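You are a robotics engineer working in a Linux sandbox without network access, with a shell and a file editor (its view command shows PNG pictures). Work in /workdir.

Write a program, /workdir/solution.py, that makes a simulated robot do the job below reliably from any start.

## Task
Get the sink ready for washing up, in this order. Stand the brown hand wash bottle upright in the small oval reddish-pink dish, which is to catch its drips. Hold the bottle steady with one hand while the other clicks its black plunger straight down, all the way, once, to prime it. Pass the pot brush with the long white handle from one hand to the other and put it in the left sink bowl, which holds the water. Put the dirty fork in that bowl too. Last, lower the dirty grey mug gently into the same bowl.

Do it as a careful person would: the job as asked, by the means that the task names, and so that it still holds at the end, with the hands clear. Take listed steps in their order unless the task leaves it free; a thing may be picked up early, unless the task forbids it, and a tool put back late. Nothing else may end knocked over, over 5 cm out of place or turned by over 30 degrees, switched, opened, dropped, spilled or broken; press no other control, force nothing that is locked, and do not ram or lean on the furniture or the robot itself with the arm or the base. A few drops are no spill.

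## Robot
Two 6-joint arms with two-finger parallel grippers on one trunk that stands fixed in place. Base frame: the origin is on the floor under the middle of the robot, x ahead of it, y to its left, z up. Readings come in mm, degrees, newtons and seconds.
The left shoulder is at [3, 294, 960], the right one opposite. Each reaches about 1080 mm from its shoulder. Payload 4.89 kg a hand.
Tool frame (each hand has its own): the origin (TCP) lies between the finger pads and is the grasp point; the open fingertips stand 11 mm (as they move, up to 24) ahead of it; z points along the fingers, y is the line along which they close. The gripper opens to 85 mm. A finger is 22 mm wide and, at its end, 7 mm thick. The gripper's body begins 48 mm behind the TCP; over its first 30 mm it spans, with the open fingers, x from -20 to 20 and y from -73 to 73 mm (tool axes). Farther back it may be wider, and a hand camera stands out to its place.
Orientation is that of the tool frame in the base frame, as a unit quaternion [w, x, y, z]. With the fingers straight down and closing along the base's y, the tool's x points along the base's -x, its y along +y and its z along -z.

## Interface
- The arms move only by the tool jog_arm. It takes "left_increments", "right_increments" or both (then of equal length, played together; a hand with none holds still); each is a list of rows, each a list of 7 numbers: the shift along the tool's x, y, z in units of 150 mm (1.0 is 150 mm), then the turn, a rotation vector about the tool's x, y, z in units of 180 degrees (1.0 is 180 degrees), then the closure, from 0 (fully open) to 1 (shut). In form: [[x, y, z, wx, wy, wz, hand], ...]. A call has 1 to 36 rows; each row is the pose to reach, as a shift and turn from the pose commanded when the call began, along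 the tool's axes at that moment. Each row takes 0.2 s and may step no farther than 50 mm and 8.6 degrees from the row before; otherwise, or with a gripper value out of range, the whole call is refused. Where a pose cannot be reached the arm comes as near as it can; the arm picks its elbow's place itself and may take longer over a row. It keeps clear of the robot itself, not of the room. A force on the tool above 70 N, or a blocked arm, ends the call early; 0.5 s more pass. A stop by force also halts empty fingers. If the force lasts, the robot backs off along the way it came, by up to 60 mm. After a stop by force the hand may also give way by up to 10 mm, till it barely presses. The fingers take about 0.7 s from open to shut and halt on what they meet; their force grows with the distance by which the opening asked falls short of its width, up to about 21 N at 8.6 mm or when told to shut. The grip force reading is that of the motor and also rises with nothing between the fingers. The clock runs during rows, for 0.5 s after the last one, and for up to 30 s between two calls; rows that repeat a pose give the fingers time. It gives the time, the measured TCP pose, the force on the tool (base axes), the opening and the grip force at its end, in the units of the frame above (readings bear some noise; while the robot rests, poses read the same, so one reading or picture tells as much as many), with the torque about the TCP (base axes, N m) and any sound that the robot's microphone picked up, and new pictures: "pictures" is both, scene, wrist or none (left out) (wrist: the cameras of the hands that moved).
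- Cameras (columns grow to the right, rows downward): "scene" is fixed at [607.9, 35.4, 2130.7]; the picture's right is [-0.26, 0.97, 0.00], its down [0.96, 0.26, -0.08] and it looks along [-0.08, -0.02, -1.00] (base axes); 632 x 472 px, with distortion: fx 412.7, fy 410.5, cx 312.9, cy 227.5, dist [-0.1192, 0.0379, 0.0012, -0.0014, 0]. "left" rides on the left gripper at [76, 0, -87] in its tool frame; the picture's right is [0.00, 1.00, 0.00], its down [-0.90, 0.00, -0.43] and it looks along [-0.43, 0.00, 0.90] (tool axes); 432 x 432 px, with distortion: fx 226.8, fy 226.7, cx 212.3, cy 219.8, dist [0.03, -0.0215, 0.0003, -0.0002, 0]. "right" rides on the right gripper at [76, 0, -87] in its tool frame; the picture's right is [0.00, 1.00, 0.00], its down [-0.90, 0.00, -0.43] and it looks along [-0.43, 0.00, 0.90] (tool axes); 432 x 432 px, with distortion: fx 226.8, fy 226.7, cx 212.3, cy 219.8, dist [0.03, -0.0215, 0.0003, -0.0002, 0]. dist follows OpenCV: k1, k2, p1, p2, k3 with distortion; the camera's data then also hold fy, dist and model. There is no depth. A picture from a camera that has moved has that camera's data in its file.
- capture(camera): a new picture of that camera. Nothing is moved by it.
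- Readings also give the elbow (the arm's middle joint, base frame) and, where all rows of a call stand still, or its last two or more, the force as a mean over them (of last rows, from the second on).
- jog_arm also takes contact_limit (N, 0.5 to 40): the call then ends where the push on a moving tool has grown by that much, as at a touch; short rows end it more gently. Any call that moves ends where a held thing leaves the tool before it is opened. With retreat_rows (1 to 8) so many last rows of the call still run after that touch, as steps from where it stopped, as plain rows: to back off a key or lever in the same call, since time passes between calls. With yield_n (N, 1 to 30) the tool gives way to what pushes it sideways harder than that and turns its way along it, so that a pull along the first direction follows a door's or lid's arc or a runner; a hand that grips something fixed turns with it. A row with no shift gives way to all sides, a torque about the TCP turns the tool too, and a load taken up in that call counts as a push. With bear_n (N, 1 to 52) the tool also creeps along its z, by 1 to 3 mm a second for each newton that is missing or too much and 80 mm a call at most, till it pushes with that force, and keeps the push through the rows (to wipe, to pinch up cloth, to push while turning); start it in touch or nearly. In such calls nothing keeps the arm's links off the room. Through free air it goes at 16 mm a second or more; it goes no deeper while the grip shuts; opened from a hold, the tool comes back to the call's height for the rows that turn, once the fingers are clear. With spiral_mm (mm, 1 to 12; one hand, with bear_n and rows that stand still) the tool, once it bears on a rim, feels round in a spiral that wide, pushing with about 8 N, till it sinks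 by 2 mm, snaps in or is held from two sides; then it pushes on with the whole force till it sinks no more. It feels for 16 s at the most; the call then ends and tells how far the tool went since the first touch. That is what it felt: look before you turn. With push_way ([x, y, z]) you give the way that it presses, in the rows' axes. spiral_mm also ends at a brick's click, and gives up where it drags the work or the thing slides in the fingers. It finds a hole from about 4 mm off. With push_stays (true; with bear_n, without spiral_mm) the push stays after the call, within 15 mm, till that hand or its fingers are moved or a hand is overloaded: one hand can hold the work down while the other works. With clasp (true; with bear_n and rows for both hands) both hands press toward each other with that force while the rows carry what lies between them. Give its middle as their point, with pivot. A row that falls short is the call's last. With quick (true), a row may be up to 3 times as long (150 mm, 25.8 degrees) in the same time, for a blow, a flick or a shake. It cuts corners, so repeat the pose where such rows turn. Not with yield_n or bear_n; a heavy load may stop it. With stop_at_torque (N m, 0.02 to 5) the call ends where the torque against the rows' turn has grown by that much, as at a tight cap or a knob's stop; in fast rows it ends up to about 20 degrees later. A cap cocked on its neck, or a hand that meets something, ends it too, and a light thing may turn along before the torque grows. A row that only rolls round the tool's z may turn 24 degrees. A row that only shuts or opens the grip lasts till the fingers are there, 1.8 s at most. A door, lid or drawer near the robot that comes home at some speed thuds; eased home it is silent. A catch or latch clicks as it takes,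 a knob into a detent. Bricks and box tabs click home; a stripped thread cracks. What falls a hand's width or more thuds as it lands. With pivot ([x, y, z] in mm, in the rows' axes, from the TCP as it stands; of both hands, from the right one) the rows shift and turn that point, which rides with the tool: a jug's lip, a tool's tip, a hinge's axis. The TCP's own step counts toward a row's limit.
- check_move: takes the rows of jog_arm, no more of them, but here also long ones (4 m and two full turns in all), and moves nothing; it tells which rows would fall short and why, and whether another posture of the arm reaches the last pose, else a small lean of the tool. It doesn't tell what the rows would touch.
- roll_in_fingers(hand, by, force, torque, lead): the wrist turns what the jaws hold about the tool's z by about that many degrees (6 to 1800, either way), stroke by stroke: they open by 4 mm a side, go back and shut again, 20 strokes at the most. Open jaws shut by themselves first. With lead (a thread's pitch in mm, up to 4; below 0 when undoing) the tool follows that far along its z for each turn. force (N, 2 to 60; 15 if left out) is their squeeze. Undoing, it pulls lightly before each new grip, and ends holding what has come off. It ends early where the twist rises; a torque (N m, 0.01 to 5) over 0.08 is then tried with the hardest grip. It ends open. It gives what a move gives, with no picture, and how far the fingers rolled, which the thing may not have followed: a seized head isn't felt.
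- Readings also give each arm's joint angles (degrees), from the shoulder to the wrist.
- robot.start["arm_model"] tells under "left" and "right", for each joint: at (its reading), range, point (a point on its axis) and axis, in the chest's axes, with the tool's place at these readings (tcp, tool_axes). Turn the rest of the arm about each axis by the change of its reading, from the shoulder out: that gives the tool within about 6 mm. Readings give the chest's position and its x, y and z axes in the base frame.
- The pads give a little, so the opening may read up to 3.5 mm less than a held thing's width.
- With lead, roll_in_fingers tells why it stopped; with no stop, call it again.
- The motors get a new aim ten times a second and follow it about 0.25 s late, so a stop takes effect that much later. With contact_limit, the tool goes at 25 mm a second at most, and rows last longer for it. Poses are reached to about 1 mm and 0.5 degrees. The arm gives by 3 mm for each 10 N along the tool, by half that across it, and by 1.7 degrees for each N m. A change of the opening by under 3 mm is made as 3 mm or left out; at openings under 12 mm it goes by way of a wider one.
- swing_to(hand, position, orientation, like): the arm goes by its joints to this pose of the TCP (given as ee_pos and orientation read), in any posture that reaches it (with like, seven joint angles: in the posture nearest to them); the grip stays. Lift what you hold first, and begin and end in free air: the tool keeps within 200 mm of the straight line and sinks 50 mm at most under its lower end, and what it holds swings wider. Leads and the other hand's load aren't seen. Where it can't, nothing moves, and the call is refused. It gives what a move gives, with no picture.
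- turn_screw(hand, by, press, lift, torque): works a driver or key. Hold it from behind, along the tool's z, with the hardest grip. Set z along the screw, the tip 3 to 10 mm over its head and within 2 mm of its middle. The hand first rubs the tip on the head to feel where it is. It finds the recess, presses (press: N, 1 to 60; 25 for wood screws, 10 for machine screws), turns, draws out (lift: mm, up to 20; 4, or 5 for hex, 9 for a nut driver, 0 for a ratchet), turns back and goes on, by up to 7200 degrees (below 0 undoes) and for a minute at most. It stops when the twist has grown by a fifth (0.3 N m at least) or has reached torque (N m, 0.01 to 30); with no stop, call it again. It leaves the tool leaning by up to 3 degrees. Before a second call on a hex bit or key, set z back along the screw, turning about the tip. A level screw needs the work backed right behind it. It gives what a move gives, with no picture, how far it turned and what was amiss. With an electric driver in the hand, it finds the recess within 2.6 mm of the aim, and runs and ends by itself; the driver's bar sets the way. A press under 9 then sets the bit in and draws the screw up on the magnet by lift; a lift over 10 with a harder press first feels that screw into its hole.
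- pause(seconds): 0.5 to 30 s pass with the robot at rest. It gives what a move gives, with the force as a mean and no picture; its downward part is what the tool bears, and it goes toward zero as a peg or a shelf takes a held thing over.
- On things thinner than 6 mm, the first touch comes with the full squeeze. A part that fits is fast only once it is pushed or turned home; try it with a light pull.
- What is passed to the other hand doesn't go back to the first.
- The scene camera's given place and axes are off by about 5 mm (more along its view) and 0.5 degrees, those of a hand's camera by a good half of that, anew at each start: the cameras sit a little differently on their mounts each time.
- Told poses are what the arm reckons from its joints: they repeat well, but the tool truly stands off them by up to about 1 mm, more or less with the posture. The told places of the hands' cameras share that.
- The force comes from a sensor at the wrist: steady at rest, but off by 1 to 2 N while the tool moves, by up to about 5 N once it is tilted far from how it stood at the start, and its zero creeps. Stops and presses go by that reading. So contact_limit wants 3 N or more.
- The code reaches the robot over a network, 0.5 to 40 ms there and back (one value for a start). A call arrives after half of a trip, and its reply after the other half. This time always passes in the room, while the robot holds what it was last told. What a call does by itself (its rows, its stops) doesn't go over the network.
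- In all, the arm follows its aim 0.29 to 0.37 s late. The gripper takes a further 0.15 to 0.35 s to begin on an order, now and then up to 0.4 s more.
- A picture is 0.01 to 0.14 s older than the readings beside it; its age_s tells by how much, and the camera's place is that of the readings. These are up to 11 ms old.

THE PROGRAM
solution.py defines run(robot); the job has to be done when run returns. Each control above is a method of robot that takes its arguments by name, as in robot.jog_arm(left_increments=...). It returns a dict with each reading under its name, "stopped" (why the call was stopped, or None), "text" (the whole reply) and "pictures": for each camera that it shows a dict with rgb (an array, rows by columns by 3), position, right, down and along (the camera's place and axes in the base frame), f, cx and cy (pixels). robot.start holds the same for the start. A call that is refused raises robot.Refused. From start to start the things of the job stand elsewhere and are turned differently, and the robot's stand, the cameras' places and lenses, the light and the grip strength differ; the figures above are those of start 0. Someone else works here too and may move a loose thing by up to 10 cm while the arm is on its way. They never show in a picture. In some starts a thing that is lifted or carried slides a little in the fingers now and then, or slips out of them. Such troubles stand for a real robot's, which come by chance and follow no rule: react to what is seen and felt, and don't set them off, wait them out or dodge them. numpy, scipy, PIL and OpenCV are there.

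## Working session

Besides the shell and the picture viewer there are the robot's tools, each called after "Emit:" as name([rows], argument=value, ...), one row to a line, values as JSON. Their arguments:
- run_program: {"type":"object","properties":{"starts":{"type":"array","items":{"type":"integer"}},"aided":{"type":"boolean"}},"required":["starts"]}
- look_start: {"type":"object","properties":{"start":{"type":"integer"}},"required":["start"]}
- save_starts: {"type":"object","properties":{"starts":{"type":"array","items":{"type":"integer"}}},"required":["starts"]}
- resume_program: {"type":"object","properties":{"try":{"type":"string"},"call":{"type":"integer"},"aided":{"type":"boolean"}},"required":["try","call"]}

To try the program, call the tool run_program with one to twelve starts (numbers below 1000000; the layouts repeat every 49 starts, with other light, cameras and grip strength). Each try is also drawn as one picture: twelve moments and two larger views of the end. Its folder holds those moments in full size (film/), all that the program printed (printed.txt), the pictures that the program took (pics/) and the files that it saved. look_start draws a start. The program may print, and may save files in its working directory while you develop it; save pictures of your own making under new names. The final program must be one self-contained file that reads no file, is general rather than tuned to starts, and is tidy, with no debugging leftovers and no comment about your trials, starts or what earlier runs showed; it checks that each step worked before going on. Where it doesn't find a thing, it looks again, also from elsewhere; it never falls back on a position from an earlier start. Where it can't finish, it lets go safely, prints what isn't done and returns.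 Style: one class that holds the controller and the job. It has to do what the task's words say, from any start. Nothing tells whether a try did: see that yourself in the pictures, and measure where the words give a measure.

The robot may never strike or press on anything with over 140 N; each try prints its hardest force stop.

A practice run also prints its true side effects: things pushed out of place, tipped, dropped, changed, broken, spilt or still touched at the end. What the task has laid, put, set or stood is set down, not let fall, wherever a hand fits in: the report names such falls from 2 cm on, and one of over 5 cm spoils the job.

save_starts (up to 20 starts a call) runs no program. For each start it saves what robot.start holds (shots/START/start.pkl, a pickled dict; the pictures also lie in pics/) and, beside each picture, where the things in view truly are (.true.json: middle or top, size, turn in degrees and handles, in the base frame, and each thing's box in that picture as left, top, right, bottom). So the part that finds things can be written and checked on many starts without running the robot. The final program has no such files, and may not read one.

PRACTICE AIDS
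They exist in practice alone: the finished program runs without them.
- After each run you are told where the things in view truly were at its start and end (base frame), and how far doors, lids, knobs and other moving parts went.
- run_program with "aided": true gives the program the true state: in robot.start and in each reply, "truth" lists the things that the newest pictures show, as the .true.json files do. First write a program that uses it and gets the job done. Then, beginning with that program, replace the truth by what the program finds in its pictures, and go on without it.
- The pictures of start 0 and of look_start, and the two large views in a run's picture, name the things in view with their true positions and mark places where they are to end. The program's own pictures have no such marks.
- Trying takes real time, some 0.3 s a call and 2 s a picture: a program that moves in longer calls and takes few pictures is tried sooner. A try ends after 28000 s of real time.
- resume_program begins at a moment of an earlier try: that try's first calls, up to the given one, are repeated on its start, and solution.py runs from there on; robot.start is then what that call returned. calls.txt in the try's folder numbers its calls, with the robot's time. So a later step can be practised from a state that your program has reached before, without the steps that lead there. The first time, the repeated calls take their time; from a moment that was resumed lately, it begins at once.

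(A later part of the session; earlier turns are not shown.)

```bash
cd /workdir && cat src/1_head.py
```

```text
"""Get the sink ready for washing up.

The hand wash bottle is stood in the dish and primed, the pot brush is passed
from hand to hand into the left bowl, and the fork and the mug follow it.

Lengths are in mm and angles in degrees; a pose is a 4 x 4 matrix in the base
frame. The sink frame lies on the floor under the middle of the left bowl, with
x toward the wall and y to the left. It is found anew in the first pictures.
"""
import contextlib

import cv2
import numpy as np
from scipy.spatial.transform import Rotation

HANDS = ("left", "right")
OTHER = {"left": "right", "right": "left"}
SIDE = {"left": 1.0, "right": -1.0}
OPEN = 85.0


# ---------------------------------------------------------------- geometry

def shift(x, y, z):
    """Translations; the arguments may be arrays."""
    offset = np.stack(np.broadcast_arrays(x, y, z), -1)
    pose = np.zeros(offset.shape[:-1] + (4, 4)) + np.eye(4)
    pose[..., :3, 3] = offset
    return pose


def turn(axis, degrees):
    """Rotations about "x", "y" or "z"; the angle may be an array."""
    angle = np.radians(degrees)
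    i, j = {"x": (1, 2), "y": (2, 0), "z": (0, 1)}[axis]
    pose = np.zeros(np.shape(angle) + (4, 4)) + np.eye(4)
    pose[..., i, i] = pose[..., j, j] = np.cos(angle)
    pose[..., j, i] = np.sin(angle)
    pose[..., i, j] = -np.sin(angle)
    return pose


def pointing(heading, dip, roll=0.0):
    """Tool orientations: fingers toward `heading`, `dip` under the level."""
    return turn("z", heading) @ turn("y", np.add(dip, 90.0)) @ turn("z", roll)


def apply(pose, points):
    """Points (..., n, 3) carried by poses (..., 4, 4)."""
    return points @ np.swapaxes(pose[..., :3, :3], -1, -2) + pose[..., None, :3, 3]


def place_of(pose):
    return pose[..., :3, 3]


def heading_of(pose):
    return np.degrees(np.arctan2(pose[..., 1, 0], pose[..., 0, 0]))


def flat(pose):
    """The x, y and heading of a pose."""
    return np.r_[place_of(pose)[:2], heading_of(pose)]


def length(vectors):
    return np.sqrt(np.sum(np.square(vectors), -1))


def wrap(angle, period=360.0):
    return (angle + period / 2) % period - period / 2


def apart(a, b):
    """Distance and angle between poses."""
    trace = np.sum(a[..., :3, :3] * b[..., :3, :3], (-1, -2))
    return length(place_of(a) - place_of(b)), np.degrees(np.arccos(np.clip((trace - 1) / 2, -1, 1)))


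def blend(a, b, shares):
    """Poses on the straight way from a to b."""
    shares = np.asarray(shares, float)[:, None]
    twist = Rotation.from_matrix(a[:3, :3].T @ b[:3, :3]).as_rotvec()
    poses = shift(*(place_of(a) + shares * (place_of(b) - place_of(a))).T)
    poses[:, :3, :3] = a[:3, :3] @ Rotation.from_rotvec(shares * twist).as_matrix()
    return poses


def paced(poses, pace, joints):
    """A fine chain of poses thinned to rows of at most `pace` mm that start and end softly and rush no joint."""
    distance, angle = apart(poses[:-1], poses[1:])
    swing = np.abs(wrap(np.diff(joints, axis=0))).max(1)
    done = np.r_[0, np.cumsum(np.max([distance / pace, angle / min(7.0, 2 + pace / 6), swing / 9], 0))]
    count = int(np.ceil(done[-1])) + (2 if pace > 15 else 1)
    speed = np.minimum(np.minimum(np.arange(count) + 1, count - np.arange(count)), 3 if pace > 15 else 1)
    marks = np.interp(np.cumsum(speed) / speed.sum() * done[-1], done, np.arange(len(poses)))
    below = np.minimum(marks.astype(int), len(poses) - 2)
    return np.concatenate([blend(poses[i], poses[i + 1], [mark - i]) for i, mark in zip(below, marks)])


def connect(start, goal, clear, draw):
    """Corners of a clear way between two states, by random trees grown from both ends, or None."""
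    def advance(a, b):
        states = np.linspace(a, b, int(length(b - a) / 14) + 2)[1:]
        blocked = np.flatnonzero(~clear(states))
        return (b, True) if not len(blocked) else (states[blocked[0] - 2] if blocked[0] > 2 else None, False)

    def grow(tree, target):
        branch = min(tree, key=lambda chain: length(chain[-1] - target))
        state, arrived = advance(branch[-1], target)
        if state is not None:
            tree.append(branch + [state])
        return state, arrived

    if advance(start, goal)[1]:
        return [start, goal]
    trees = [[start]], [[goal]]
    for count in range(400):
        state, _ = grow(trees[count % 2], draw(count))
        if state is not None and grow(trees[1 - count % 2], state)[1]:
            break
    else:
        return None
    way = trees[0][-1] + trees[1][-1][-2::-1]
    for share in (0.5, 0.3, 0.7, 0.5, 0.25, 0.5):
        dense = [p for a, b in zip(way, way[1:]) for p in (a, a + share * (b - a))] + [goal]
        way, i = [start], 0
        while i < len(dense) - 1:
            i = next(j for j in range(len(dense) - 1, i, -1) if j == i + 1 or advance(dense[i], dense[j])[1])
            way.append(dense[i])
    return way


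def cheapest(cost, further_cost, batch=1):
    """Index and total of the best choice; `further_cost` of indices is only asked for while it can matter."""
    best, total = None, np.inf
    order = np.argsort(cost)
    for part in np.split(order, np.arange(batch, len(order), batch)):
        if cost[part[0]] >= total:
            break
        totals = cost[part] + further_cost(part)
        if totals.min() < total:
            best, total = part[np.argmin(totals)], totals.min()
    return best, total


def grid(*values):
    """All combinations of the values, as flat arrays."""
    return [v.ravel().astype(float) for v in np.meshgrid(*values, indexing="ij")]


def beads(start, end, radius, count):
    """Spheres (x, y, z, radius) strung along a line."""
    return np.c_[np.linspace(start, end, count), np.full(count, radius)]


def ring(rx, ry, z, count):
    angle = np.arange(count) * 2 * np.pi / count
    return np.c_[rx * np.cos(angle), ry * np.sin(angle), np.full(count, float(z))]


def box_distance(points, boxes):
    """Signed distance to the nearest of the boxes (x0, x1, y0, y1, z0, z1)."""
    nearest = np.full(points.shape[:-1], np.inf, np.float32)
    x, y, z = np.moveaxis(points, -1, 0)
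    for x0, x1, y0, y1, z0, z1 in boxes:
        dx, dy, dz = np.maximum(x0 - x, x - x1), np.maximum(y0 - y, y - y1), np.maximum(z0 - z, z - z1)
        outside = np.sqrt(np.maximum(dx, 0) ** 2 + np.maximum(dy, 0) ** 2 + np.maximum(dz, 0) ** 2)
        nearest = np.minimum(nearest, outside + np.minimum(np.maximum(np.maximum(dx, dy), dz), 0))
    return nearest


def sphere_distance(points, spheres):
    """Distance from points (..., n, 3) to the nearest of the spheres (..., m, 4)."""
    centres = spheres[..., :3]
    square = (np.sum(points ** 2, -1)[..., None] + np.sum(centres ** 2, -1)[..., None, :]
              - 2 * points @ np.swapaxes(centres, -1, -2))
    return np.min(np.sqrt(np.maximum(square, 0)) - spheres[..., None, :, 3], -1)


def carried(pose, spheres):
    """Spheres (n, 4) carried by poses (..., 4, 4)."""
    centres = apply(pose, spheres[:, :3])
    return np.concatenate([centres, np.broadcast_to(spheres[:, 3:], centres.shape[:-1] + (1,))], -1)


# --------------------------------------------------------------- the robot

ARM_ROOT = np.array([60.0, 420.0, 960.0])  # of the left arm; the right one is its mirror image
UPPER_ARM, FOREARM, WRIST_LINK, TOOL_LENGTH = 425.0, 392.0, 100.0, 242.0
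SHOULDER_OUT, ELBOW_OUT, WRIST_OUT = 138.0, 7.0, 134.0
JOINT_LOW = np.array([-150.0, -75.0, 8.0, -60.0, 16.0, -170.0])
JOINT_HIGH = np.array([150.0, 100.0, 158.0, 266.0, 164.0, 170.0])
JOINT_LEVER = np.array([9.0, 9.0, 7.0, 3.5, 3.5, 1.2])  # mm that a degree of each joint is worth
STAND = [(-220, 170, -540, 540, 0, 800), (-130, -55, -40, 40, 700, 1500), (-150, 50, -130, 130, 1430, 1640)]
CAMERA_MOUNT = shift(76.0, 0.0, -87.0) @ turn("y", -25.5) @ turn("z", 90.0)


def arm_frames(hand, joints):
    """Tool poses and spheres round the links for joint angles (..., 6)."""
    q = np.radians(joints)[..., None]
    mirror = np.array([1.0, SIDE[hand], 1.0])
    east, north, up = np.eye(3)
    ahead = np.cos(q[..., 0, :]) * east - np.sin(q[..., 0, :]) * north
    aside = np.sin(q[..., 0, :]) * east + np.cos(q[..., 0, :]) * north

    def leaning(angle):
        return np.sin(angle) * ahead + np.cos(angle) * up

    upper, fore = leaning(q[..., 1, :]), leaning(q[..., 1, :] + q[..., 2, :])
    pitch = q[..., 1, :] + q[..., 2, :] - q[..., 3, :]
    link = leaning(pitch + np.pi / 2)
    z = leaning(pitch + np.pi) * np.sin(q[..., 4, :]) - aside * np.cos(q[..., 4, :])
    x = np.cross(z, link) * np.sin(q[..., 5, :]) - link * np.cos(q[..., 5, :])
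    shoulder = ARM_ROOT - SHOULDER_OUT * aside
    elbow = ARM_ROOT - ELBOW_OUT * aside + UPPER_ARM * upper
    wrist1 = elbow + FOREARM * fore
    wrist2 = wrist1 - (WRIST_OUT - ELBOW_OUT) * aside
    wrist3 = wrist2 + WRIST_LINK * link
    balls = [(shoulder + d * aside, radius) for d, radius in ((130, 61), (50, 61), (-18, 78))]
    balls += [(shoulder + d * upper, 56) for d in (70, 140, 210, 280, 350)]
    balls += [(elbow - d * aside, 66) for d in (0, 70, 140)]
    balls += [(elbow + d * fore, 48) for d in (75, 135, 195, 255, 315)]
    balls += [(wrist1 - d * aside, 60) for d in (-3, 42, 85)]
    balls += [(wrist2 + d * link, 56) for d in (-6, 50)]
    balls += [(wrist3 - 8 * z, 52), (wrist3 + 42 * z, 46), (wrist3 + 82 * z, 43)]
    centres = np.stack([centre for centre, _ in balls], -2) * mirror
    radii = np.broadcast_to(np.array([[r] for _, r in balls], float), centres.shape[:-1] + (1,))
    tool = shift(*np.moveaxis((wrist3 + TOOL_LENGTH * z) * mirror, -1, 0))
    tool[..., :3, :3] = np.stack([x * mirror, np.cross(z * mirror, x * mirror), z * mirror], -1)
    return tool, np.concatenate([centres, radii], -1)


def arm_joints(hand, tool):
    """Joint angles, elbow up and wrist unflipped, for tool poses; those out of reach get a singular posture."""
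    mirror = np.array([1.0, SIDE[hand], 1.0])
    x, z = tool[..., :3, 0] * mirror, tool[..., :3, 2] * mirror
    wrist = place_of(tool) * mirror - TOOL_LENGTH * z - ARM_ROOT
    swing = np.arctan2(wrist[..., 1], wrist[..., 0]) + np.arcsin(np.minimum(WRIST_OUT / length(wrist[..., :2]), 1))
    ahead = np.stack([np.cos(swing), np.sin(swing), 0 * swing], -1)
    bend = np.arccos(np.clip(z[..., 0] * ahead[..., 1] - z[..., 1] * ahead[..., 0], -1, 1))
    pitch = np.arctan2(np.sum(z * ahead, -1), z[..., 2])
    link = np.sin(pitch)[..., None] * [0.0, 0.0, 1.0] - np.cos(pitch)[..., None] * ahead
    out = np.sum((wrist - WRIST_LINK * link) * ahead, -1)
    high = wrist[..., 2] - WRIST_LINK * link[..., 2]
    elbow = np.arccos(np.clip((out ** 2 + high ** 2 - UPPER_ARM ** 2 - FOREARM ** 2) / 2 / UPPER_ARM / FOREARM, -1, 1))
    lean = np.arctan2(out, high) - np.arctan2(FOREARM * np.sin(elbow), UPPER_ARM + FOREARM * np.cos(elbow))
    roll = np.arctan2(np.sum(x * np.cross(z, link), -1), -np.sum(x * link, -1))
    joints = np.degrees(np.stack([-swing, lean, elbow, lean + elbow + np.pi - pitch, bend, roll], -1))
    joints[..., 3] = wrap(joints[..., 3] - 103) + 103
    return joints


def posture_slack(joints):
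    """Degrees to the nearest joint limit or singular posture; below 0 if beyond one."""
    lean, fore = np.radians(joints[..., 1]), np.radians(joints[..., 1] + joints[..., 2])
    reach = (UPPER_ARM * np.sin(lean) + FOREARM * np.sin(fore)
             + WRIST_LINK * np.cos(fore - np.radians(joints[..., 3])))
    return np.minimum(np.min(np.minimum(joints - JOINT_LOW, JOINT_HIGH - joints), -1), (reach - 90) / 4)


def fingertip(opening):
    """How far the fingertips stand ahead of the TCP."""
    return np.sqrt(57.0 ** 2 - (opening / 2 - 5.2) ** 2) - 32.6


def gripper_spheres(opening):
    """Spheres round the gripper and its camera, in the tool frame; those of the fingers come first."""
    half, tip = opening / 2, fingertip(opening)
    knuckle = np.interp(opening, [0, 42, 85], [56, 61, 68]), np.interp(opening, [0, 42, 85], [-68, -77, -91])
    quarter = np.vstack([[(7, half + 4, tip - 4, 4.5), (5, half + 7, tip - 14, 7.5), (5, half + 7, tip - 27, 7.5),
                          (8, half + 10, tip - 46, 11)],
                         beads((6, half + 24, tip - 54), (6, knuckle[0] - 2, knuckle[1]), 11, 4)])
    fingers = (quarter[:, None] * [(1, 1, 1, 1), (1, -1, 1, 1), (-1, 1, 1, 1), (-1, -1, 1, 1)]).reshape(-1, 4)
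    body = [(0, 16, -70, 23), (0, -16, -70, 23), (0, 28, -90, 23), (0, -28, -90, 23), (0, 0, -122, 41),
            (82, 0, -101, 23), (55, 0, -114, 14), (-44, 0, -96, 18), (-44, 0, -116, 18)]
    return np.vstack([fingers, body])


# ------------------------------------------------ the kitchen (sink frame)

COUNTER, DECK, WATER, BOWL_FLOOR, COUNTER_EDGE, WALL = 910.0, 913.0, 800.0, 750.0, -328.0, 315.0
BOWLS = {"left": (-12.0, 0.0, 190.0, 190.0), "right": (-12.0, -390.0, 190.0, 177.0)}  # middle, half size
DRAIN = np.array([[5.0, 22.0, 755.0, 46.0]])  # a sphere round the plug of the left bowl
FURNITURE = [
    (WALL, 900, -3000, 3000, 0, 2600), (-2000, 900, 1330, 3000, 0, 2600),  # walls
    (-500, -320, -1250, -560, 0, 880),                                 # dishwasher door
    (-152, 290, 250, 595, 900, 1046), (55, 290, 252, 605, 900, 1110),  # dish rack
    (72, 304, 222, 578, 1120, 1138), (80, 296, 234, 566, 1100, 1120),  # baking pan
    (268, WALL, -325, -48, 900, 1182),                                 # cutting board
    (225, WALL, -620, -330, 900, 1085), (110, WALL, -900, -610, 900, 1180),  # sponges and brushes
    (-330, -10, -1150, -765, 900, 1235),                               # jug and cups
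]
FITTINGS = np.vstack([
    beads((240, -187, 930), (240, -187, 1020), 30, 4), beads((240, -187, 1050), (238, -190, 1350), 20, 11),
    beads((230, -230, 990), (218, -256, 1078), 20, 4), beads((215, -203, 1153), (29, -329, 1154), 18, 9),
    beads((226, -200, 1385), (185, -236, 1445), 22, 3), beads((160, -258, 1463), (118, -293, 1463), 22, 3),
    beads((92, -315, 1445), (52, -349, 1385), 22, 3), beads((42, -358, 1350), (40, -358, 1052), 23, 12),  # tap
    beads((272, 61, 935), (272, 61, 1025), 28, 4), beads((257, 92, 935), (257, 92, 1025), 28, 4),
    [(264, 76, 1050, 24), (263, 75, 1075, 16), (243, 65, 1080, 10)],  # the other soap bottle
])


def bowl_inset(points, bowl):
    """How far points lie inside the walls of a bowl, seen from above."""
    x, y, half_x, half_y = BOWLS[bowl]
    dx, dy = np.abs(points[..., 0] - x) - half_x + 65, np.abs(points[..., 1] - y) - half_y + 65
    return 65 - np.hypot(np.maximum(dx, 0), np.maximum(dy, 0)) - np.minimum(np.maximum(dx, dy), 0)


def kitchen_distance(points):
    """Signed distance to the counter, the sink and what stands round it."""
    x, y, z = np.moveaxis(points, -1, 0)
    top = np.where((x > -247) & (y > -610) & (y < 237), DECK, COUNTER)
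    inset = np.maximum(bowl_inset(points, "left"), bowl_inset(points, "right")) - 0.04 * np.maximum(DECK - z, 0)
    free, above, deep = np.maximum(inset, COUNTER_EDGE - x), z - top, z - BOWL_FLOOR
    gap = np.hypot(np.maximum(free, 0), np.maximum(above, 0)) + np.minimum(np.maximum(free, above), 0)
    fillet = 28 - np.hypot(np.maximum(28 - inset, 0), np.maximum(28 - deep, 0))
    in_bowl = (inset > 0) & (above < 0)
    gap = np.where(in_bowl, np.minimum(gap, np.where(inset < 28, np.where(deep < 28, fillet, gap), deep)), gap)
    return np.minimum(np.minimum(gap, box_distance(points, FURNITURE)), sphere_distance(points, FITTINGS))


# --------------------------------------------------------------- the things
# Upright things have their origin under their middle. The bottle's nozzle points along -y,
# the mug's handle, the fork's prongs and the brush's head along x.

COLLAR, PUMP_TOP, PUMP_STROKE, DISH_FLOOR, MUG_HEIGHT, MUG_WALL = 172.0, 218.0, 12.0, 4.0, 95.0, 37.0
MIDDLE = {"bottle": (0, 0, 130), "dish": (0, 0, 10), "brush": (0, 0, 0), "fork": (0, 0, 8), "mug": (0, 0, 60)}
BULK = {
    "bottle": np.vstack([beads((0, 0, 28), (0, 0, 128), 31, 5), beads((0, 0, 165), (0, 0, 207), 15, 3),
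                         [(0, -26, 210, 10)]]),
    "dish": np.c_[np.vstack([ring(44, 30, 10, 10), [(0, 0, 8)]]), np.full(11, 12.0)],
    "brush": np.vstack([beads((-100, 0, 0), (50, 0, 0), 11, 9), beads((84, -13, 4), (84, 13, 4), 22, 2)]),
    "fork": np.vstack([beads((-90, 0, 8), (20, 0, 8), 8, 8), beads((42, 0, 13), (88, 0, 13), 13, 3)]),
    "mug": np.vstack([np.c_[ring(24, 24, z, 6), np.full(6, 18.0)] for z in (17, 47, 79)]
                     + [beads((56, 0, 35), (56, 0, 72), 15, 2)]),
}
```

```bash
cd /workdir && cat src/3_job.py | head -420
```

```text
# ------------------------------------------------------------------ the job

TRIES = 8
STANDOFF, HOVER = 85.0, 45.0
SAG = 30.0  # more room under the bottle, which can slide a long way down in the fingers before they lose it
FINGERS = slice(22, 54)  # among the spheres round an arm, its gripper and its load
FROM_ABOVE, FROM_THE_SIDE = (90, 75, 60), (35, 50, 20)  # dips of a camera's view, the best first
SURE_MATCH, FAIR_MATCH = 5.0, 2.0
LOOK_FIRST = {"mug": (-200, 610), "dish": (-250, 350), "bottle": (240, 170), "fork": (-270, -250), "brush": (-12, -420)}
GRIP_OPENING = {"bottle": 44.0, "brush": 40.0, "fork": 36.0, "mug": 32.0}
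HELD_WIDTH = {"bottle": (19.0, 30.0), "brush": (4.0, 24.0), "fork": (1.5, 16.0), "mug": (1.5, 12.0)}


def grips(name):
    """Tool poses in the frame of a thing that take hold of it, and how awkward each is."""
    if name == "bottle":
        return collar_grips((0, 4, 8))
    if name == "mug":
        round_rim, lean, side = grid(np.arange(60, 301, 15), (-20, 0, 20), (-90, 90))
        return (turn("z", round_rim) @ shift(MUG_WALL, 0, MUG_HEIGHT - 17) @ pointing(side, 90 + lean),
                np.abs(lean) / 15)
    if name == "fork":
        along, side, roll, lean = grid((2, -18, -38, -58), (0, 180), (-12, 0, 12), (-24, -12, 0, 12, 24))
        rise = 0.6 + 0.35 * np.abs(roll) + 0.12 * np.abs(lean)  # keeps the lowest corner of the fingers off the ground
        return (shift(0, 0, rise) @ handle_grips(along, side, roll, lean, fingertip(8)),
                (2 - along) / 10 + np.abs(roll) / 3 + np.abs(lean) / 6)
    along, side, roll, lean = grid((-50, -4, 24), (0, 180), (-32, -16, -8, 0, 8, 16, 32), (-24, -8, 0, 8, 16, 32))
    return (handle_grips(along, side, roll, lean, 12),
            np.abs(along + 4) / 8 + (180 - side) / 45 + (roll / 20) ** 2 + (lean / 24) ** 2)


def collar_grips(aheads):
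    """Grips from the side that have the bottle's collar so far ahead of the TCP, and how awkward each is."""
    heading, dip, roll, ahead = grid(np.arange(0, 360, 7.5), (4, 12, 20), (0, 180), aheads)
    return shift(0, 0, COLLAR - 1) @ pointing(heading, dip, roll) @ shift(0, 0, -ahead), roll / 360 + ahead / 5


def handle_grips(along, side, roll, lean, ahead):
    """Grips from above on a handle that lies along x, `ahead` of the TCP, rolled round it and leaning along it."""
    return shift(along, 0, 0) @ turn("x", roll) @ turn("y", lean) @ pointing(side, 90) @ shift(0, 0, -ahead)


class SinkJob:
    """The controller of both arms and the steps of the job."""

    def __init__(self, robot):
        self.robot = robot
        self.reading = robot.start
        self.random = np.random.default_rng(0)
        self.opening = dict.fromkeys(HANDS, OPEN)  # as last asked for
        self.load = dict.fromkeys(HANDS)           # name of the held thing and its pose in the tool frame
        self.things = {}                           # poses of the things that lie or stand somewhere
        self.booked = {}                           # poses that are kept free for things yet to come
        self.unseen = []                           # boxes to keep out of until they have been looked into
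        self.mount = {}                            # how far each hand's camera sits off its told place
        self.rest = {}
        self.sink = np.eye(4)
        self.taker = None                          # the hand that the brush has been passed to
        self.failures = 0                          # of the step in hand

    # ---- readings

    def pose(self, hand):
        pose = shift(*self.reading[hand + "_ee_pos"])
        pose[:3, :3] = Rotation.from_quat(np.roll(self.reading[hand + "_orientation"], -1)).as_matrix()
        return pose

    def joints(self, hand):
        return np.delete(self.reading[hand + "_joint angles"], 2)

    def width(self, hand):
        return self.reading[hand + "_width"]

    def force(self, hand):
        return np.array(self.reading[hand + "_contact_force"], float)

    def in_sink_frame(self, points):
        return apply(np.linalg.inv(self.sink), points)

    # ---- clearance and the choice of poses

    def riders(self, opening, load):
        """Spheres round a gripper and what it holds, in the tool frame."""
        spheres = gripper_spheres(opening)
        return np.vstack([spheres, carried(load[1], BULK[load[0]])]) if load else spheres

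    def bulk(self, hand, tool=None, opening=None):
        """Spheres round an arm, where it stands or with the tool at the given pose."""
        tool, links = arm_frames(hand, self.joints(hand) if tool is None else arm_joints(hand, tool))
        riders = self.riders(self.width(hand), self.load[hand]) if opening is None else gripper_spheres(opening)
        return np.concatenate([links, carried(tool, riders)], -2)

    def gaps(self, hand, joints, opening, load=None, spare=(), partner=None):
        """Room round each sphere of an arm, its gripper and its load; things named in `spare` do not count."""
        tool, links = arm_frames(hand, joints)
        body = np.concatenate([links[..., 2:, :], carried(tool, self.riders(opening, load))], -2)
        points, local = body[..., :3], self.in_sink_frame(body[..., :3])
        shy = {"brush": (0, 0, 0, 14)} if self.taker == OTHER[hand] else {}  # the first hand must not touch it again
        others = [carried(pose, BULK[name] + shy.get(name, 0)) for name, pose in self.things.items()
                  if name not in spare]
        room = np.min([kitchen_distance(local), box_distance(local, self.unseen), box_distance(points, STAND),
                       sphere_distance(points, self.bulk(OTHER[hand]) if partner is None else partner)], 0)
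        if others:
            room = np.minimum(room, sphere_distance(points, np.vstack(others)))
        room[..., 19:] = np.minimum(room[..., 19:], sphere_distance(points[..., 19:, :], links[..., :15, :]) + 10)
        return room - body[..., 3]

    def strain(self, hand, tools, opening, load=None, spare=(), partner=None, resting=False):
        """A cost for tool poses that grows near obstacles and joint limits; infinite where they cannot be taken."""
        joints = arm_joints(hand, tools)
        slack = posture_slack(joints)
        cost = np.full(slack.shape, np.inf)
        able = slack > 1
        if able.any():
            gaps = self.gaps(hand, joints[able], opening, load, spare, partner)
            gaps[:, FINGERS] += 2 * min(self.failures, 4)  # they feel their way, and the room may have been misjudged
            if resting:
                gaps[:, -len(BULK[load[0]]):] += 12
            crowding = np.exp(-np.maximum(gaps, -20) / 12)
            total = 8 * crowding[:, :FINGERS.start].max(1) + 3 * length(crowding[:, FINGERS.start:])
            cost[able] = np.where(gaps.min(1) > -2.5, total + 4 * np.exp(-slack[able] / 8), np.inf)
        return cost

    def rest_bulk(self, hand):
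        return self.bulk(hand, self.rest[hand], OPEN)

    def whim(self, shape):
        """Costs drawn by chance, so that a choice that has failed is not made again and again."""
        return self.random.uniform(0, min(self.failures, 4), shape)

    def effort(self, hand, tools):
        """A small cost for the way to these poses."""
        way = length((arm_joints(hand, tools) - self.joints(hand)) * JOINT_LEVER)
        return way / 1500 + self.whim(way.shape)

    # ---- motion

    def play(self, hand, poses, **options):
        """Run the tool through the poses, one a row. Tells whether nothing stopped it."""
        base = self.pose(hand)
        for part in np.array_split(poses, (len(poses) + 35) // 36):
            steps = np.linalg.inv(base) @ part
            rows = np.c_[place_of(steps) / 150, Rotation.from_matrix(steps[:, :3, :3]).as_rotvec() / np.pi,
                         np.full(len(part), 1 - self.opening[hand] / OPEN)]
            self.reading = self.robot.jog_arm(**{hand + "_increments": rows.tolist()}, **options)
            if self.reading["stopped"] or apart(self.pose(hand), part[-1])[0] > 25:
                return False
            base = part[-1]
        return True

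    def follow(self, hand, way, pace, **options):
        """Go along a fine chain of poses, at most `pace` mm a row."""
        return self.play(hand, paced(way, pace, arm_joints(hand, way)), **options)

    def line(self, hand, goal, pace=20.0, **options):
        """Go straight to a pose."""
        return self.follow(hand, blend(self.pose(hand), goal, [0, 1]), pace, **options)

    def feel(self, hand, goal, limit=4.0, pace=4.0):
        """Go slowly toward a pose and stop at a touch. Tells whether it got there untouched."""
        return self.line(hand, goal, pace, contact_limit=limit)

    def set_fingers(self, hand, opening):
        if opening != self.opening[hand]:
            self.opening[hand] = opening
            self.play(hand, self.pose(hand)[None].repeat(2, 0))

    def route(self, hand, goal, margin):
        """A fine chain of tool poses on a clear way to the goal, or None.

        An empty hand is led by its joints. A loaded one is led through space, so that it turns about the
        vertical and its load stays over the counter.
        """
        start, load = self.pose(hand), self.load[hand]
        hangs = [load, ("bottle", load[1] @ shift(0, 0, -SAG))] if load and load[0] == "bottle" else [load]
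        if load:
            change = goal[:3, :3] @ start[:3, :3].T
            twist = np.degrees(np.arctan2(change[1, 0] - change[0, 1], change[0, 0] + change[1, 1]))
            tilted = turn("z", -twist) @ goal
            wound = (arm_joints(hand, goal) - self.joints(hand)) @ [-1, 0, 0, 0, 0, 1] * SIDE[hand]
            twist += 360 * np.round((wound - twist) / 360) * (abs(start[2, 2]) > 0.8)
            scale = np.array([1, 1, 1, 3.5, 3.5 * apart(start, tilted)[1] + 1])
            ends = np.array([np.r_[place_of(start), 0, 0], np.r_[place_of(goal), twist, 1]]) * scale
            spread = np.array([110, 110, 110, 130, 0])

            def posture(states):
                x, y, z, yaw, share = (states / scale).T
                tools = turn("z", yaw) @ blend(start, tilted, share)
                tools[:, :3, 3] = np.c_[x, y, z]
                return arm_joints(hand, tools)
        else:
            ends = np.array([arm_joints(hand, start), arm_joints(hand, goal)]) * JOINT_LEVER
            spread = np.array([170, 170, 170, 120, 90, 40])

            def posture(states):
                return states / JOINT_LEVER

        def room(joints):
            gaps = np.hstack([self.gaps(hand, joints, self.width(hand), hang) for hang in hangs])
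            inland = np.full(len(joints), 999.0)
            if load:
                middle = apply(arm_frames(hand, joints)[0] @ load[1], np.array([MIDDLE[load[0]]]))
                inland = self.in_sink_frame(middle)[:, 0, 0] - COUNTER_EDGE - 30
            return np.c_[gaps, inland, 5 * posture_slack(joints)]

        at_ends = room(posture(ends)) - 1

        def clear(states):
            near_ends = at_ends + 0.15 * np.maximum(length(states[:, None] - ends) - 10, 0)[..., None]
            return np.all(room(posture(states)) >= np.minimum(margin, near_ends.min(1)), 1)

        def draw(count):
            between = ends[0] + self.random.uniform(-0.1, 1.1) * (ends[1] - ends[0])
            return between + self.random.normal(0, spread) * min(0.6 + count / 60, 2.5)

        way = connect(ends[0], ends[1], clear, draw)
        if way is None:
            return None
        states = np.vstack([np.linspace(a, b, int(length(b - a) / 6) + 2)[1:] for a, b in zip(way, way[1:])])
        return np.concatenate([[start], arm_frames(hand, posture(states))[0]])

    def travel(self, hand, goal):
        """Go to a pose round all obstacles. Tells whether it got there, with its load if it has one."""
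        def arrived():
            distance, angle = apart(self.pose(hand), goal)
            return distance < 12 and angle < 3

        for margin in (30, 20, 12, 12):
            way = None if arrived() else self.route(hand, goal, margin)
            if way is None:
                continue
            self.play(hand, np.concatenate([paced(way, 28 if self.load[hand] else 44, arm_joints(hand, way)), [goal]]))
            if self.load[hand] and not self.holds(hand):
                return False
            if self.reading["stopped"]:
                behind = way[:np.argmin(np.add(*apart(way, self.pose(hand)))) + 1][:-16:-1]
                self.follow(hand, np.concatenate([[self.pose(hand)], behind]), 15)
                return False
        return arrived()

    def park(self, hand):
        if not any(self.travel(hand, self.rest[hand]) for _ in range(3)):
            raise RuntimeError(f"the {hand} arm found no way back to its side")

    def back_off(self, hand, distance=STANDOFF):
        """Draw the hand back along its fingers."""
        self.line(hand, self.pose(hand) @ shift(0, 0, -distance), 12)

    def holds(self, hand):
        """Whether the fingers are shut on a load; one that has slipped out is struck off."""
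        if self.load[hand] and self.width(hand) < 1:
            name, in_tool = self.load[hand]
            self.things[name], self.load[hand] = self.pose(hand) @ in_tool, None
            print(f"The {name} has slipped from the {hand} hand.")
        return self.load[hand] is not None

    def pinch(self, hand, name, pose):
        """Shut the fingers on a thing, and open them again unless it is as wide as it should be."""
        self.set_fingers(hand, 0.0)
        low, high = HELD_WIDTH[name]
        if low <= self.width(hand) <= high:
            self.load[hand] = name, np.linalg.inv(self.pose(hand)) @ pose
            self.things.pop(name, None)
        else:
            self.set_fingers(hand, GRIP_OPENING[name])
        return self.holds(hand)

    # ---- looking

    def view(self, camera, screens=()):
        """A new picture, ready for matching; the arms and the given spheres hide what lies behind them."""
        picture = dict(self.robot.capture(camera=camera)["pictures"][camera])
        if camera in HANDS:
            picture["position"] = picture["position"] + self.pose(camera)[:3, :3] @ self.mount[camera]
        return prepare(picture, np.vstack([*(self.bulk(hand, opening=self.width(hand)) for hand in HANDS), *screens]))

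    def look_at(self, hand, point, dips=FROM_ABOVE):
        """Bring a hand's camera to face a point with nothing in between. Tells whether that could be done."""
        heading, dip, roll, distance = grid(np.arange(0, 360, 20), dips, (0, 180), (300, 375))
        camera = shift(*point) @ pointing(heading, dip, roll) @ shift(0, 0, -distance) @ turn("z", 90)
        tools = camera @ turn("x", -12) @ np.linalg.inv(CAMERA_MOUNT)
        sight = np.linspace(point, place_of(camera), 9, axis=1)[:, 2:]
        free = np.minimum(kitchen_distance(self.in_sink_frame(sight)),
                          sphere_distance(sight, self.bulk(OTHER[hand], opening=self.width(OTHER[hand]))))
        cost = self.strain(hand, tools, self.width(hand)) + self.effort(hand, tools) + distance / 150
        cost += np.abs(dip - dips[0]) / 30 + 4 * np.exp(-np.maximum(free.min(1), -20) / 20)
        return any(self.travel(hand, tools[i]) for i in np.argsort(cost)[:3] if np.isfinite(cost[i]))

    def last_place(self, name):
        """The x, y and heading in the sink frame at which a thing was last seen, or None."""
        return flat(np.linalg.inv(self.sink) @ self.things[name]) if name in self.things else None

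    def spot(self, name, hand, around=None):
        """Seek a thing in a new picture, near its last place or widely round another. Tells whether it is there."""
        poses = {load[0]: self.pose(holder) @ load[1] for holder, load in self.load.items() if load} | self.things
        hiding = [carried(poses["bottle"], BULK["bottle"])] if name == "dish" and "bottle" in poses else []
        last = self.last_place(name)
        middle, reach = (last, 120) if around is None else (around, 220)
        pose, match = locate(name, [self.view(hand, hiding)], self.sink, middle, reach, self.random, last,
                             self.last_place("dish"))
        stayed = pose is not None and last is not None and apart(pose, self.things[name])[0] < 12
        if match < (FAIR_MATCH if stayed else SURE_MATCH):
            return False
        if stayed and around is None and name in ("bottle", "mug"):  # from close by, their heading hardly shows
            pose[:3, :3] = self.things[name][:3, :3]
        self.things[name] = pose
        return True

    def spot_load(self, hand):
        """Look with both hands' cameras how a load now sits in the fingers. Gives its pose in the tool frame."""
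        name, in_tool = self.load[hand]
        seen, match = locate_held(name, [self.view(camera) for camera in HANDS], self.pose(hand), in_tool, self.random)
        if match > SURE_MATCH:
            self.load[hand] = name, seen
        return self.load[hand][1]

    def search_for(self, name):
        """Look where a thing was last seen, then ever farther from there. Gives the hand that sees it, or None."""
        first = self.last_place(name)[:2] if name in self.things else np.array(LOOK_FIRST[name], float)
        places = np.transpose(grid((-250, -10, 230), np.arange(-650, 1100, 240)))
        places = places[np.isfinite(surface_height(*places.T))]
        for x, y in [first, *places[np.argsort(length(places - first))]]:
            height = np.nan_to_num(surface_height(x, y), nan=COUNTER) + MIDDLE[name][2]
            point = place_of(self.sink @ shift(x, y, height))
            for hand in HANDS if point[1] > 0 else HANDS[::-1]:
                self.park(OTHER[hand])
                dips = FROM_THE_SIDE if name == "bottle" and height > COUNTER else FROM_ABOVE
                if self.look_at(hand, point, dips) and self.spot(name, hand, (x, y)):
                    return hand
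        self.things.pop(name, None)
        return None

    def find(self, name):
        hand = self.search_for(name)
        if hand is None:
            raise RuntimeError(f"the {name} is nowhere to be seen")
        return hand

    def find_sink(self):
        for _ in range(3):
            views = [self.view(camera) for camera in (*HANDS, "scene")]
            self.sink, match = locate_sink(views, self.random)
            if match > 30:
                closer, match = locate_sink(views[:2], self.random, self.sink)
                self.sink = closer if match > 15 else self.sink
                return
            for hand in HANDS:
                self.line(hand, shift(-20, 70 * SIDE[hand], 30) @ self.pose(hand))
        raise RuntimeError("the sink is nowhere to be seen")

    def check_cameras(self):
        for hand in HANDS:
            picture = self.robot.start["pictures"][hand]
            offset, match = mount_error(picture, self.pose(hand), self.width(hand), self.random)
            self.mount[hand] = offset * (match > SURE_MATCH)

    def survey(self):
        """Find the sink, a resting pose for each arm at its own side, and the things of the job."""
        self.check_cameras()
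        self.find_sink()
        for hand in HANDS:
            x, y, z = grid((250, 330), (480, 560, 640), (1280, 1380))
            tools = shift(x, SIDE[hand] * y, z) @ pointing(0, 90)
            self.rest[hand] = tools[np.argmin(self.strain(hand, tools, OPEN) + (640 - y) / 400 + z / 1000)]
        self.unseen = [(COUNTER_EDGE + 15, WALL, -900, 1330, COUNTER, COUNTER + MUG_HEIGHT)]
        for name in ("mug", "dish", "bottle", "fork"):
            self.search_for(name)
        self.unseen = []

    # ---- taking hold and setting down

    def berths(self, name, aside=False):
        """Poses in which a thing may be set down, at its goal or aside on the counter, and how poor each is."""
        if aside:
            x, y, yaw = grid(np.arange(-260, 200, 50), np.arange(-600, 1100, 60), np.arange(0, 360, 30))
            poses = lying(name, np.c_[x, y, yaw])
            x, y = carried(poses, BULK[name]).T[:2]
            cost = np.where(np.all((surface_height(x, y) >= COUNTER) & (x > COUNTER_EDGE + 30), 0),
                            np.abs((self.sink @ poses)[:, 1, 3]) / 60, np.inf)
        elif name == "bottle":
            twist = np.arange(0, 360, 7.5)
            return (self.things["dish"] @ shift(0, 0, DISH_FLOOR) @ turn("z", twist),
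                    (np.abs(wrap(twist, 180)) / 25) ** 1.5)
        else:
            steps = np.arange(-110, 111, 22)
            x, y, yaw, slant = grid(steps, steps, np.arange(0, 360, 15), (0, 10, 20, 29) if name == "brush" else 0)
            afloat = np.maximum(WATER - 4, BOWL_FLOOR + 22 + 90 * np.sin(np.radians(slant)))
            poses = shift(x, y, afloat if name == "brush" else BOWL_FLOOR) @ turn("z", yaw) @ turn("y", slant)
            x, y, _, radius = carried(poses, BULK[name]).T
            inside = np.min(np.minimum(130 - np.abs(x), 145 - np.abs(y)) - radius, 0)
            cost = 2 * np.exp(-inside / 14) + slant / 5
        poses, cost = poses[cost < 18], cost[cost < 18]
        taken = [carried(np.linalg.inv(self.sink) @ pose, BULK[other])
                 for other, pose in [*self.things.items(), *self.booked.items()] if other != name]
        taken = np.vstack(taken + [DRAIN] * (name != "brush")) * (1, 1, 0, 1)
        body = carried(poses, BULK[name])
        room = np.min(sphere_distance(body[..., :3] * (1, 1, 0), taken) - body[..., 3], 1)
        return self.sink @ poses, cost + 4 * np.exp(-np.maximum(room, -30) / 14)

    def best_berth(self, hand, load, berths, shunned=()):
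        """The tool pose that best sets a load down in one of the berths, unlike the shunned ones, and its cost."""
        name, in_tool = load
        tools = berths[0] @ np.linalg.inv(in_tool)
        opening, spare, partner = GRIP_OPENING[name], self.spared(name), self.rest_bulk(OTHER[hand])
        cost = berths[1] + self.effort(hand, tools)
        for distance, angle in (apart(tools, tool) for tool in shunned):
            cost = cost + 4 * (distance < 50) + 8 * (angle < 25)

        def strain(part):
            total = self.strain(hand, tools[part], opening, load, spare, partner, resting=True)
            able = np.isfinite(total)
            for clear in (shift(0, 0, HOVER) @ tools[part][able], tools[part][able] @ shift(0, 0, -STANDOFF)):
                total[able] += self.strain(hand, clear, opening, None, spare, partner) / 2
            return total

        best, total = cheapest(cost, strain, 150)
        return (None, total) if best is None else (tools[best], total)
```

```bash
cd /workdir && cat src/3_job.py | tail -n +421
```

```text
    @staticmethod
    def spared(name):
        """The things that are no obstacle while this one is handled."""
        return ("bottle", "dish") if name == "bottle" else (name,)

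    def berth_cost(self, name, aside=False):
        """A function of a hand and its grip that tells how well the thing could then be set down."""
        berths = self.berths(name, aside)
        return lambda hand, hold: self.best_berth(hand, (name, np.linalg.inv(hold)), berths)[1]

    def best_grip(self, name, hands, onward, among=None):
        """The hand and the grip that suit both the thing's place and the `onward` cost of what follows."""
        holds, awkward = among or grips(name)
        tools, spare = self.things[name] @ holds, self.spared(name)
        costs, choices = [], []
        for hand in hands:
            cost = awkward + self.effort(hand, tools)
            for back, weight in ((0, 1.0), (STANDOFF / 2, 0.5), (STANDOFF, 0.5)):
                cost += weight * self.strain(hand, tools @ shift(0, 0, -back), GRIP_OPENING[name], None, spare,
                                             self.rest_bulk(OTHER[hand]))
            shortlist = np.argsort(cost)[:30]
            costs += list(cost[shortlist])
            choices += [(hand, hold) for hold in holds[shortlist]]
        best, _ = cheapest(np.array(costs), lambda part: onward(*choices[part[0]]))
        return (None, None) if best is None else choices[best]

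    def grasp(self, name, hand, hold):
        """Shut a hand on a thing, looking again on the last stretch. Tells whether it holds it."""
        if hand is None:
            print(f"No hand can get at the {name} where it seems to be.")
            return False
        planned = self.things[name]

        def still_there():
            return self.spot(name, hand) and max(np.divide(apart(planned, self.things[name]), (18, 12))) < 1

        self.park(OTHER[hand])
        self.set_fingers(hand, GRIP_OPENING[name])
        if not self.travel(hand, planned @ hold @ shift(0, 0, -STANDOFF)):
            return False
        for back in (0.45 * STANDOFF, 0.0):
            if not still_there():
                break
            untouched = self.feel(hand, self.things[name] @ hold @ shift(0, 0, -back), limit=6)
        else:
            if still_there() and apart(self.pose(hand), self.things[name] @ hold)[0] < 9:
                if not untouched:
                    self.back_off(hand, 1.5)
                if self.pinch(hand, name, self.things[name]):
                    return True
        self.back_off(hand, STANDOFF + place_of(np.linalg.inv(planned @ hold) @ self.pose(hand))[2])
        return False

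    def lift(self, name, hand, hold):
        """Take hold of a thing and lift it. Tells whether it came along."""
        if self.grasp(name, hand, hold):
            self.line(hand, shift(0, 0, 14) @ self.pose(hand), 5)
            if self.holds(hand):
                self.back_off(hand, 50)
        return self.holds(hand)

    def put_down(self, hand, aside=False):
        """Carry the load to a berth and let go of it there. Tells whether it did; if not, the load has slipped out.

        A load that comes to rest too high may stand on something, and is taken to another berth. If it rests
        just as high there, it has slid down in the fingers.
        """
        name, shunned, leeway = self.load[hand][0], [], 9.0
        hover = HOVER + SAG * (name == "bottle")
        while self.holds(hand):
            self.park(OTHER[hand])
            goal, _ = self.best_berth(hand, self.load[hand], self.berths(name, aside), shunned)
            if goal is None or len(shunned) == TRIES:
                raise RuntimeError(f"there is no place within reach for the {name}")
            if self.travel(hand, shift(0, 0, hover) @ goal):
                watched = name == "bottle" and not aside and self.watch_dish(OTHER[hand])
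                if name == "bottle" and self.holds(hand):
                    berth = goal @ self.load[hand][1]
                    goal = berth @ np.linalg.inv(self.spot_load(hand))
                rests = self.holds(hand) and self.lower(hand, goal, watched)
                height = place_of(self.pose(hand) - goal)[2]
                if rests and height < leeway:
                    self.release(hand)
                    return True
                leeway = height + 4 if rests else leeway
                self.line(hand, shift(0, 0, max(hover - height, 15)) @ self.pose(hand), 8)
            shunned.append(goal)
        return False

    def watch_dish(self, hand):
        return self.look_at(hand, place_of(self.things["dish"]) + [0, 0, 50], FROM_THE_SIDE)

    def lower(self, hand, goal, watched):
        """Lower the load toward its berth. Tells whether it has come to rest. The other hand may watch the dish."""
        def dish_offset():
            if not (watched and self.spot("dish", OTHER[hand])):
                return np.zeros(3)
            return place_of(self.things["dish"] - self.pose(hand) @ self.load[hand][1]) * (1, 1, 0)

        for height in (HOVER - 10, 20)[:1 + watched]:
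            offset = dish_offset()
            if length(offset) > 20:
                return False
            goal = shift(*offset) @ goal
            self.line(hand, shift(0, 0, height) @ goal, 5)
        afloat = self.load[hand][0] == "brush" and place_of(goal)[2] < COUNTER
        for _ in range(2):
            self.feel(hand, shift(0, 0, 0 if afloat else -12) @ goal, pace=3)
            if not self.holds(hand):
                return False
            if place_of(self.pose(hand) - goal)[2] < 4:
                break
        return length(dish_offset()) < 15

    def release(self, hand):
        name, in_tool = self.load[hand]
        self.things[name], self.load[hand] = self.pose(hand) @ in_tool, None
        self.set_fingers(hand, GRIP_OPENING[name])
        self.back_off(hand)

    def move(self, name, aside=False):
        """Find a thing, take it to its berth and set it down. Tells whether that went well."""
        self.find(name)
        hand, hold = self.best_grip(name, HANDS, self.berth_cost(name, aside))
        return self.lift(name, hand, hold) and self.put_down(hand, aside)

    # ---- the steps

    def bottle_in_dish(self):
        if not self.spot("dish", self.find("bottle")):
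            self.find("dish")
        return length(place_of(self.things["bottle"] - self.things["dish"])[:2]) < 18

    def stand_bottle(self):
        self.find("dish")
        return self.move("bottle") and self.bottle_in_dish()

    def keep_bottle_standing(self):
        return self.bottle_in_dish() or self.stand_bottle()

    def presses(self, holder, hold, bottle):
        """Tool poses of the other hand with its shut fingertips on the plunger, and their cost."""
        heading, dip = grid(np.arange(0, 360, 15), (90, 80, 70))
        tools = shift(*place_of(bottle @ shift(0, 0, PUMP_TOP))) @ pointing(heading, dip) @ shift(0, 0, -fingertip(0))
        partner = self.bulk(holder, bottle @ hold, 26.0)
        strain = sum(self.strain(OTHER[holder], shift(0, 0, rise) @ tools, 0.0, None, ("bottle",), partner)
                     for rise in (-PUMP_STROKE, 50))
        return tools, strain + (90 - dip) / 5

    def press(self, holder):
        """Push the plunger of the held bottle down with the other hand. Tells whether it went all the way."""
        presser, in_tool = OTHER[holder], self.load[holder][1]
        tools, cost = self.presses(holder, np.linalg.inv(in_tool), self.pose(holder) @ in_tool)
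        touch = tools[np.argmin(cost + self.effort(presser, tools))]
        self.set_fingers(presser, 0.0)
        if not self.travel(presser, shift(0, 0, 50) @ touch):
            return False
        self.line(presser, shift(0, 0, 3) @ touch, 6)
        idle, downward = self.force(presser), -self.pose(presser)[2, :3]
        self.play(presser, self.pose(presser)[None].repeat(15, 0), bear_n=26, push_way=downward.tolist())
        depth, push = place_of(touch - self.pose(presser))[2], (self.force(presser) - idle)[2]
        self.line(presser, shift(0, 0, 50) @ touch, 8)
        return -3 < depth - PUMP_STROKE < 8 and push > 18

    def prime_pump(self):
        if not self.keep_bottle_standing():
            return False
        bottle = self.things["bottle"]
        holder, hold = self.best_grip("bottle", HANDS, lambda hand, hold: self.presses(hand, hold, bottle)[1].min(),
                                      collar_grips(8))  # a shallow grip leaves the nozzle room to go down
        if not self.grasp("bottle", holder, hold):
            return False
        try:
            pressed = self.press(holder)
            self.park(OTHER[holder])
        finally:
            self.release(holder)
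        return pressed

    def tail_grips(self, taker):
        """The grips with which a hand may take the brush over by its tail, and their cost up to its berth."""
        roll, lean = grid((-15, 0, 15), (-10, -22, -34, -46, -58))
        holds, onward = handle_grips(-78, 0, roll, lean, 5), self.berth_cost("brush")
        return holds, np.abs(roll) / 30 + np.abs(lean) / 40 + [onward(taker, hold) for hold in holds]

    def best_meeting(self, giver, in_tool, holds, onward):
        """The cost of the best way to pass the brush on, the brush's pose for it and the taker's grip."""
        taker = OTHER[giver]
        middle = np.clip(self.in_sink_frame(np.zeros((1, 3)))[0, 1], -60, 400)
        x, y, z, yaw = grid((-190, -110), np.arange(middle + 90, min(middle - 100, 0), -90), (1000, 1110),
                            np.arange(0, 360, 20))
        brushes = self.sink @ shift(x, y, z) @ turn("z", yaw)
        tools = brushes @ np.linalg.inv(in_tool)
        cost = self.strain(giver, tools, 15.0, ("brush", in_tool), ("brush",), self.rest_bulk(taker))
        cost[posture_slack(arm_joints(giver, tools @ shift(0, 0, -STANDOFF))) < 1] = np.inf  # it could not draw back
        cost += length(np.c_[x + 110, y, z - 1000]) / 80 + self.whim(len(cost))  # best low over the bowl, as it drips

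        def taking(i):
            partner = np.vstack([self.bulk(giver, tools[i], 15.0), carried(brushes[i], BULK["brush"][-2:])])
            return onward + sum(self.strain(taker, brushes[i] @ holds @ shift(0, 0, -back), GRIP_OPENING["brush"],
                                            None, ("brush",), partner) for back in (0, STANDOFF))

        best, total = cheapest(cost + onward.min(), lambda part: taking(part[0]).min() - onward.min())
        return (total, None, None) if best is None else (total, brushes[best], holds[np.argmin(taking(best))])

    def pass_brush(self, giver):
        """Hand the brush over in the air. Tells whether the other hand has it; if not, it has slipped out."""
        taker, in_tool = OTHER[giver], self.load[giver][1]
        self.set_fingers(taker, GRIP_OPENING["brush"])
        for _ in range(TRIES):
            self.park(taker)
            _, brush, hold = self.best_meeting(giver, in_tool, *self.tail_grips(taker))
            if brush is None:
                break
            met = (self.travel(giver, brush @ np.linalg.inv(in_tool))
                   and self.travel(taker, brush @ hold @ shift(0, 0, -STANDOFF)))
            if not self.holds(giver):
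                return False
            if met and self.take_over(taker, hold):
                self.taker, self.load[giver] = taker, None
                self.set_fingers(giver, GRIP_OPENING["brush"])
                self.back_off(giver)
                self.park(giver)
                return self.holds(taker)
            self.failures += 1
        raise RuntimeError("the other hand got no hold on the brush")

    def take_over(self, taker, hold):
        """Shut a hand on the brush that the other one holds out, or draw back if it is not between the fingers."""
        brush = self.pose(OTHER[taker]) @ self.load[OTHER[taker]][1]
        self.feel(taker, brush @ hold, limit=6)
        if apart(self.pose(taker), brush @ hold)[0] < 8 and self.pinch(taker, "brush", brush):
            return True
        self.line(taker, brush @ hold @ shift(0, 0, -STANDOFF), 12)
        return False

    def book_mug_berth(self):
        """Keep the best place for the mug free of the brush and the fork."""
        if "mug" in self.things:
            hand, hold = self.best_grip("mug", HANDS, self.berth_cost("mug"))
            if hand:
                in_tool = np.linalg.inv(hold)
                self.booked["mug"] = self.best_berth(hand, ("mug", in_tool), self.berths("mug"))[0] @ in_tool

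    def move_brush(self):
        if self.taker:  # it slipped out after the pass, and must not go back to the first hand
            return self.put_in_bowl("brush", [self.taker])
        self.book_mug_berth()
        self.find("brush")
        takes = {hand: self.tail_grips(OTHER[hand]) for hand in HANDS}
        giver, hold = self.best_grip("brush", HANDS,
                                     lambda hand, hold: self.best_meeting(hand, np.linalg.inv(hold), *takes[hand])[0])
        if giver is None:  # only the hand that must take it over gets at it: that one first lays it out for the other
            self.move("brush", aside=True)
            return False
        return (self.lift("brush", giver, hold) and self.pass_brush(giver) and self.put_down(self.taker)
                and self.settled("brush", self.taker))

    def put_in_bowl(self, name, hands=HANDS):
        """Set a thing down in the left bowl. One that has slipped into it is taken up again and set down."""
        finder = self.find(name)
        slipped_in = self.in_bowl(name) and self.settled(name, finder)
        hand, hold = self.best_grip(name, hands, self.berth_cost(name))
        if hand is None and slipped_in:
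            print(f"The {name} has slipped into the left bowl, and no hand can get at it to set it down anew.")
            return True
        return self.lift(name, hand, hold) and self.put_down(hand) and self.settled(name, hand)

    def in_bowl(self, name):
        return name in self.things and bowl_inset(self.last_place(name), "left") > 0

    def settled(self, name, hand):
        """Look into the left bowl to see how its contents have settled. Tells whether the thing is among them."""
        if self.look_at(hand, place_of(self.sink) + [0, 0, WATER]):
            for thing in filter(self.in_bowl, ("brush", "fork", "mug")):
                self.spot(thing, hand)
        return self.in_bowl(name)

    def let_go(self):
        """Set down whatever is still held, on the counter or else on what lies below it."""
        for hand in HANDS:
            with contextlib.suppress(RuntimeError):
                if self.load[hand]:
                    self.put_down(hand, aside=True)
            if self.load[hand]:
                self.feel(hand, shift(0, 0, BOWL_FLOOR - place_of(self.pose(hand))[2]) @ self.pose(hand))
                self.release(hand)

    def run(self):
        steps = [("stand the bottle in the dish", self.stand_bottle),
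                 ("prime the pump", self.prime_pump),
                 ("pass the brush into the left bowl", self.move_brush),
                 ("put the fork into the left bowl", lambda: self.put_in_bowl("fork")),
                 ("lower the mug into the left bowl", lambda: self.put_in_bowl("mug")),
                 ("see that the bottle still stands in the dish", self.keep_bottle_standing)]
        try:
            self.survey()
            while steps:
                if steps[0][1]():
                    print("Done:", steps.pop(0)[0])
                    self.failures = 0
                elif self.failures < TRIES:
                    self.failures += 1
                else:
                    raise RuntimeError("try after try has failed")
            for hand in HANDS:
                self.park(hand)
        except (RuntimeError, self.robot.Refused) as trouble:
            print(f"Stopped: {trouble}.")
            print("Not done:", "; ".join(words for words, _ in steps) or "clearing the hands away")
            self.let_go()


def run(robot):
    SinkJob(robot).run()
```

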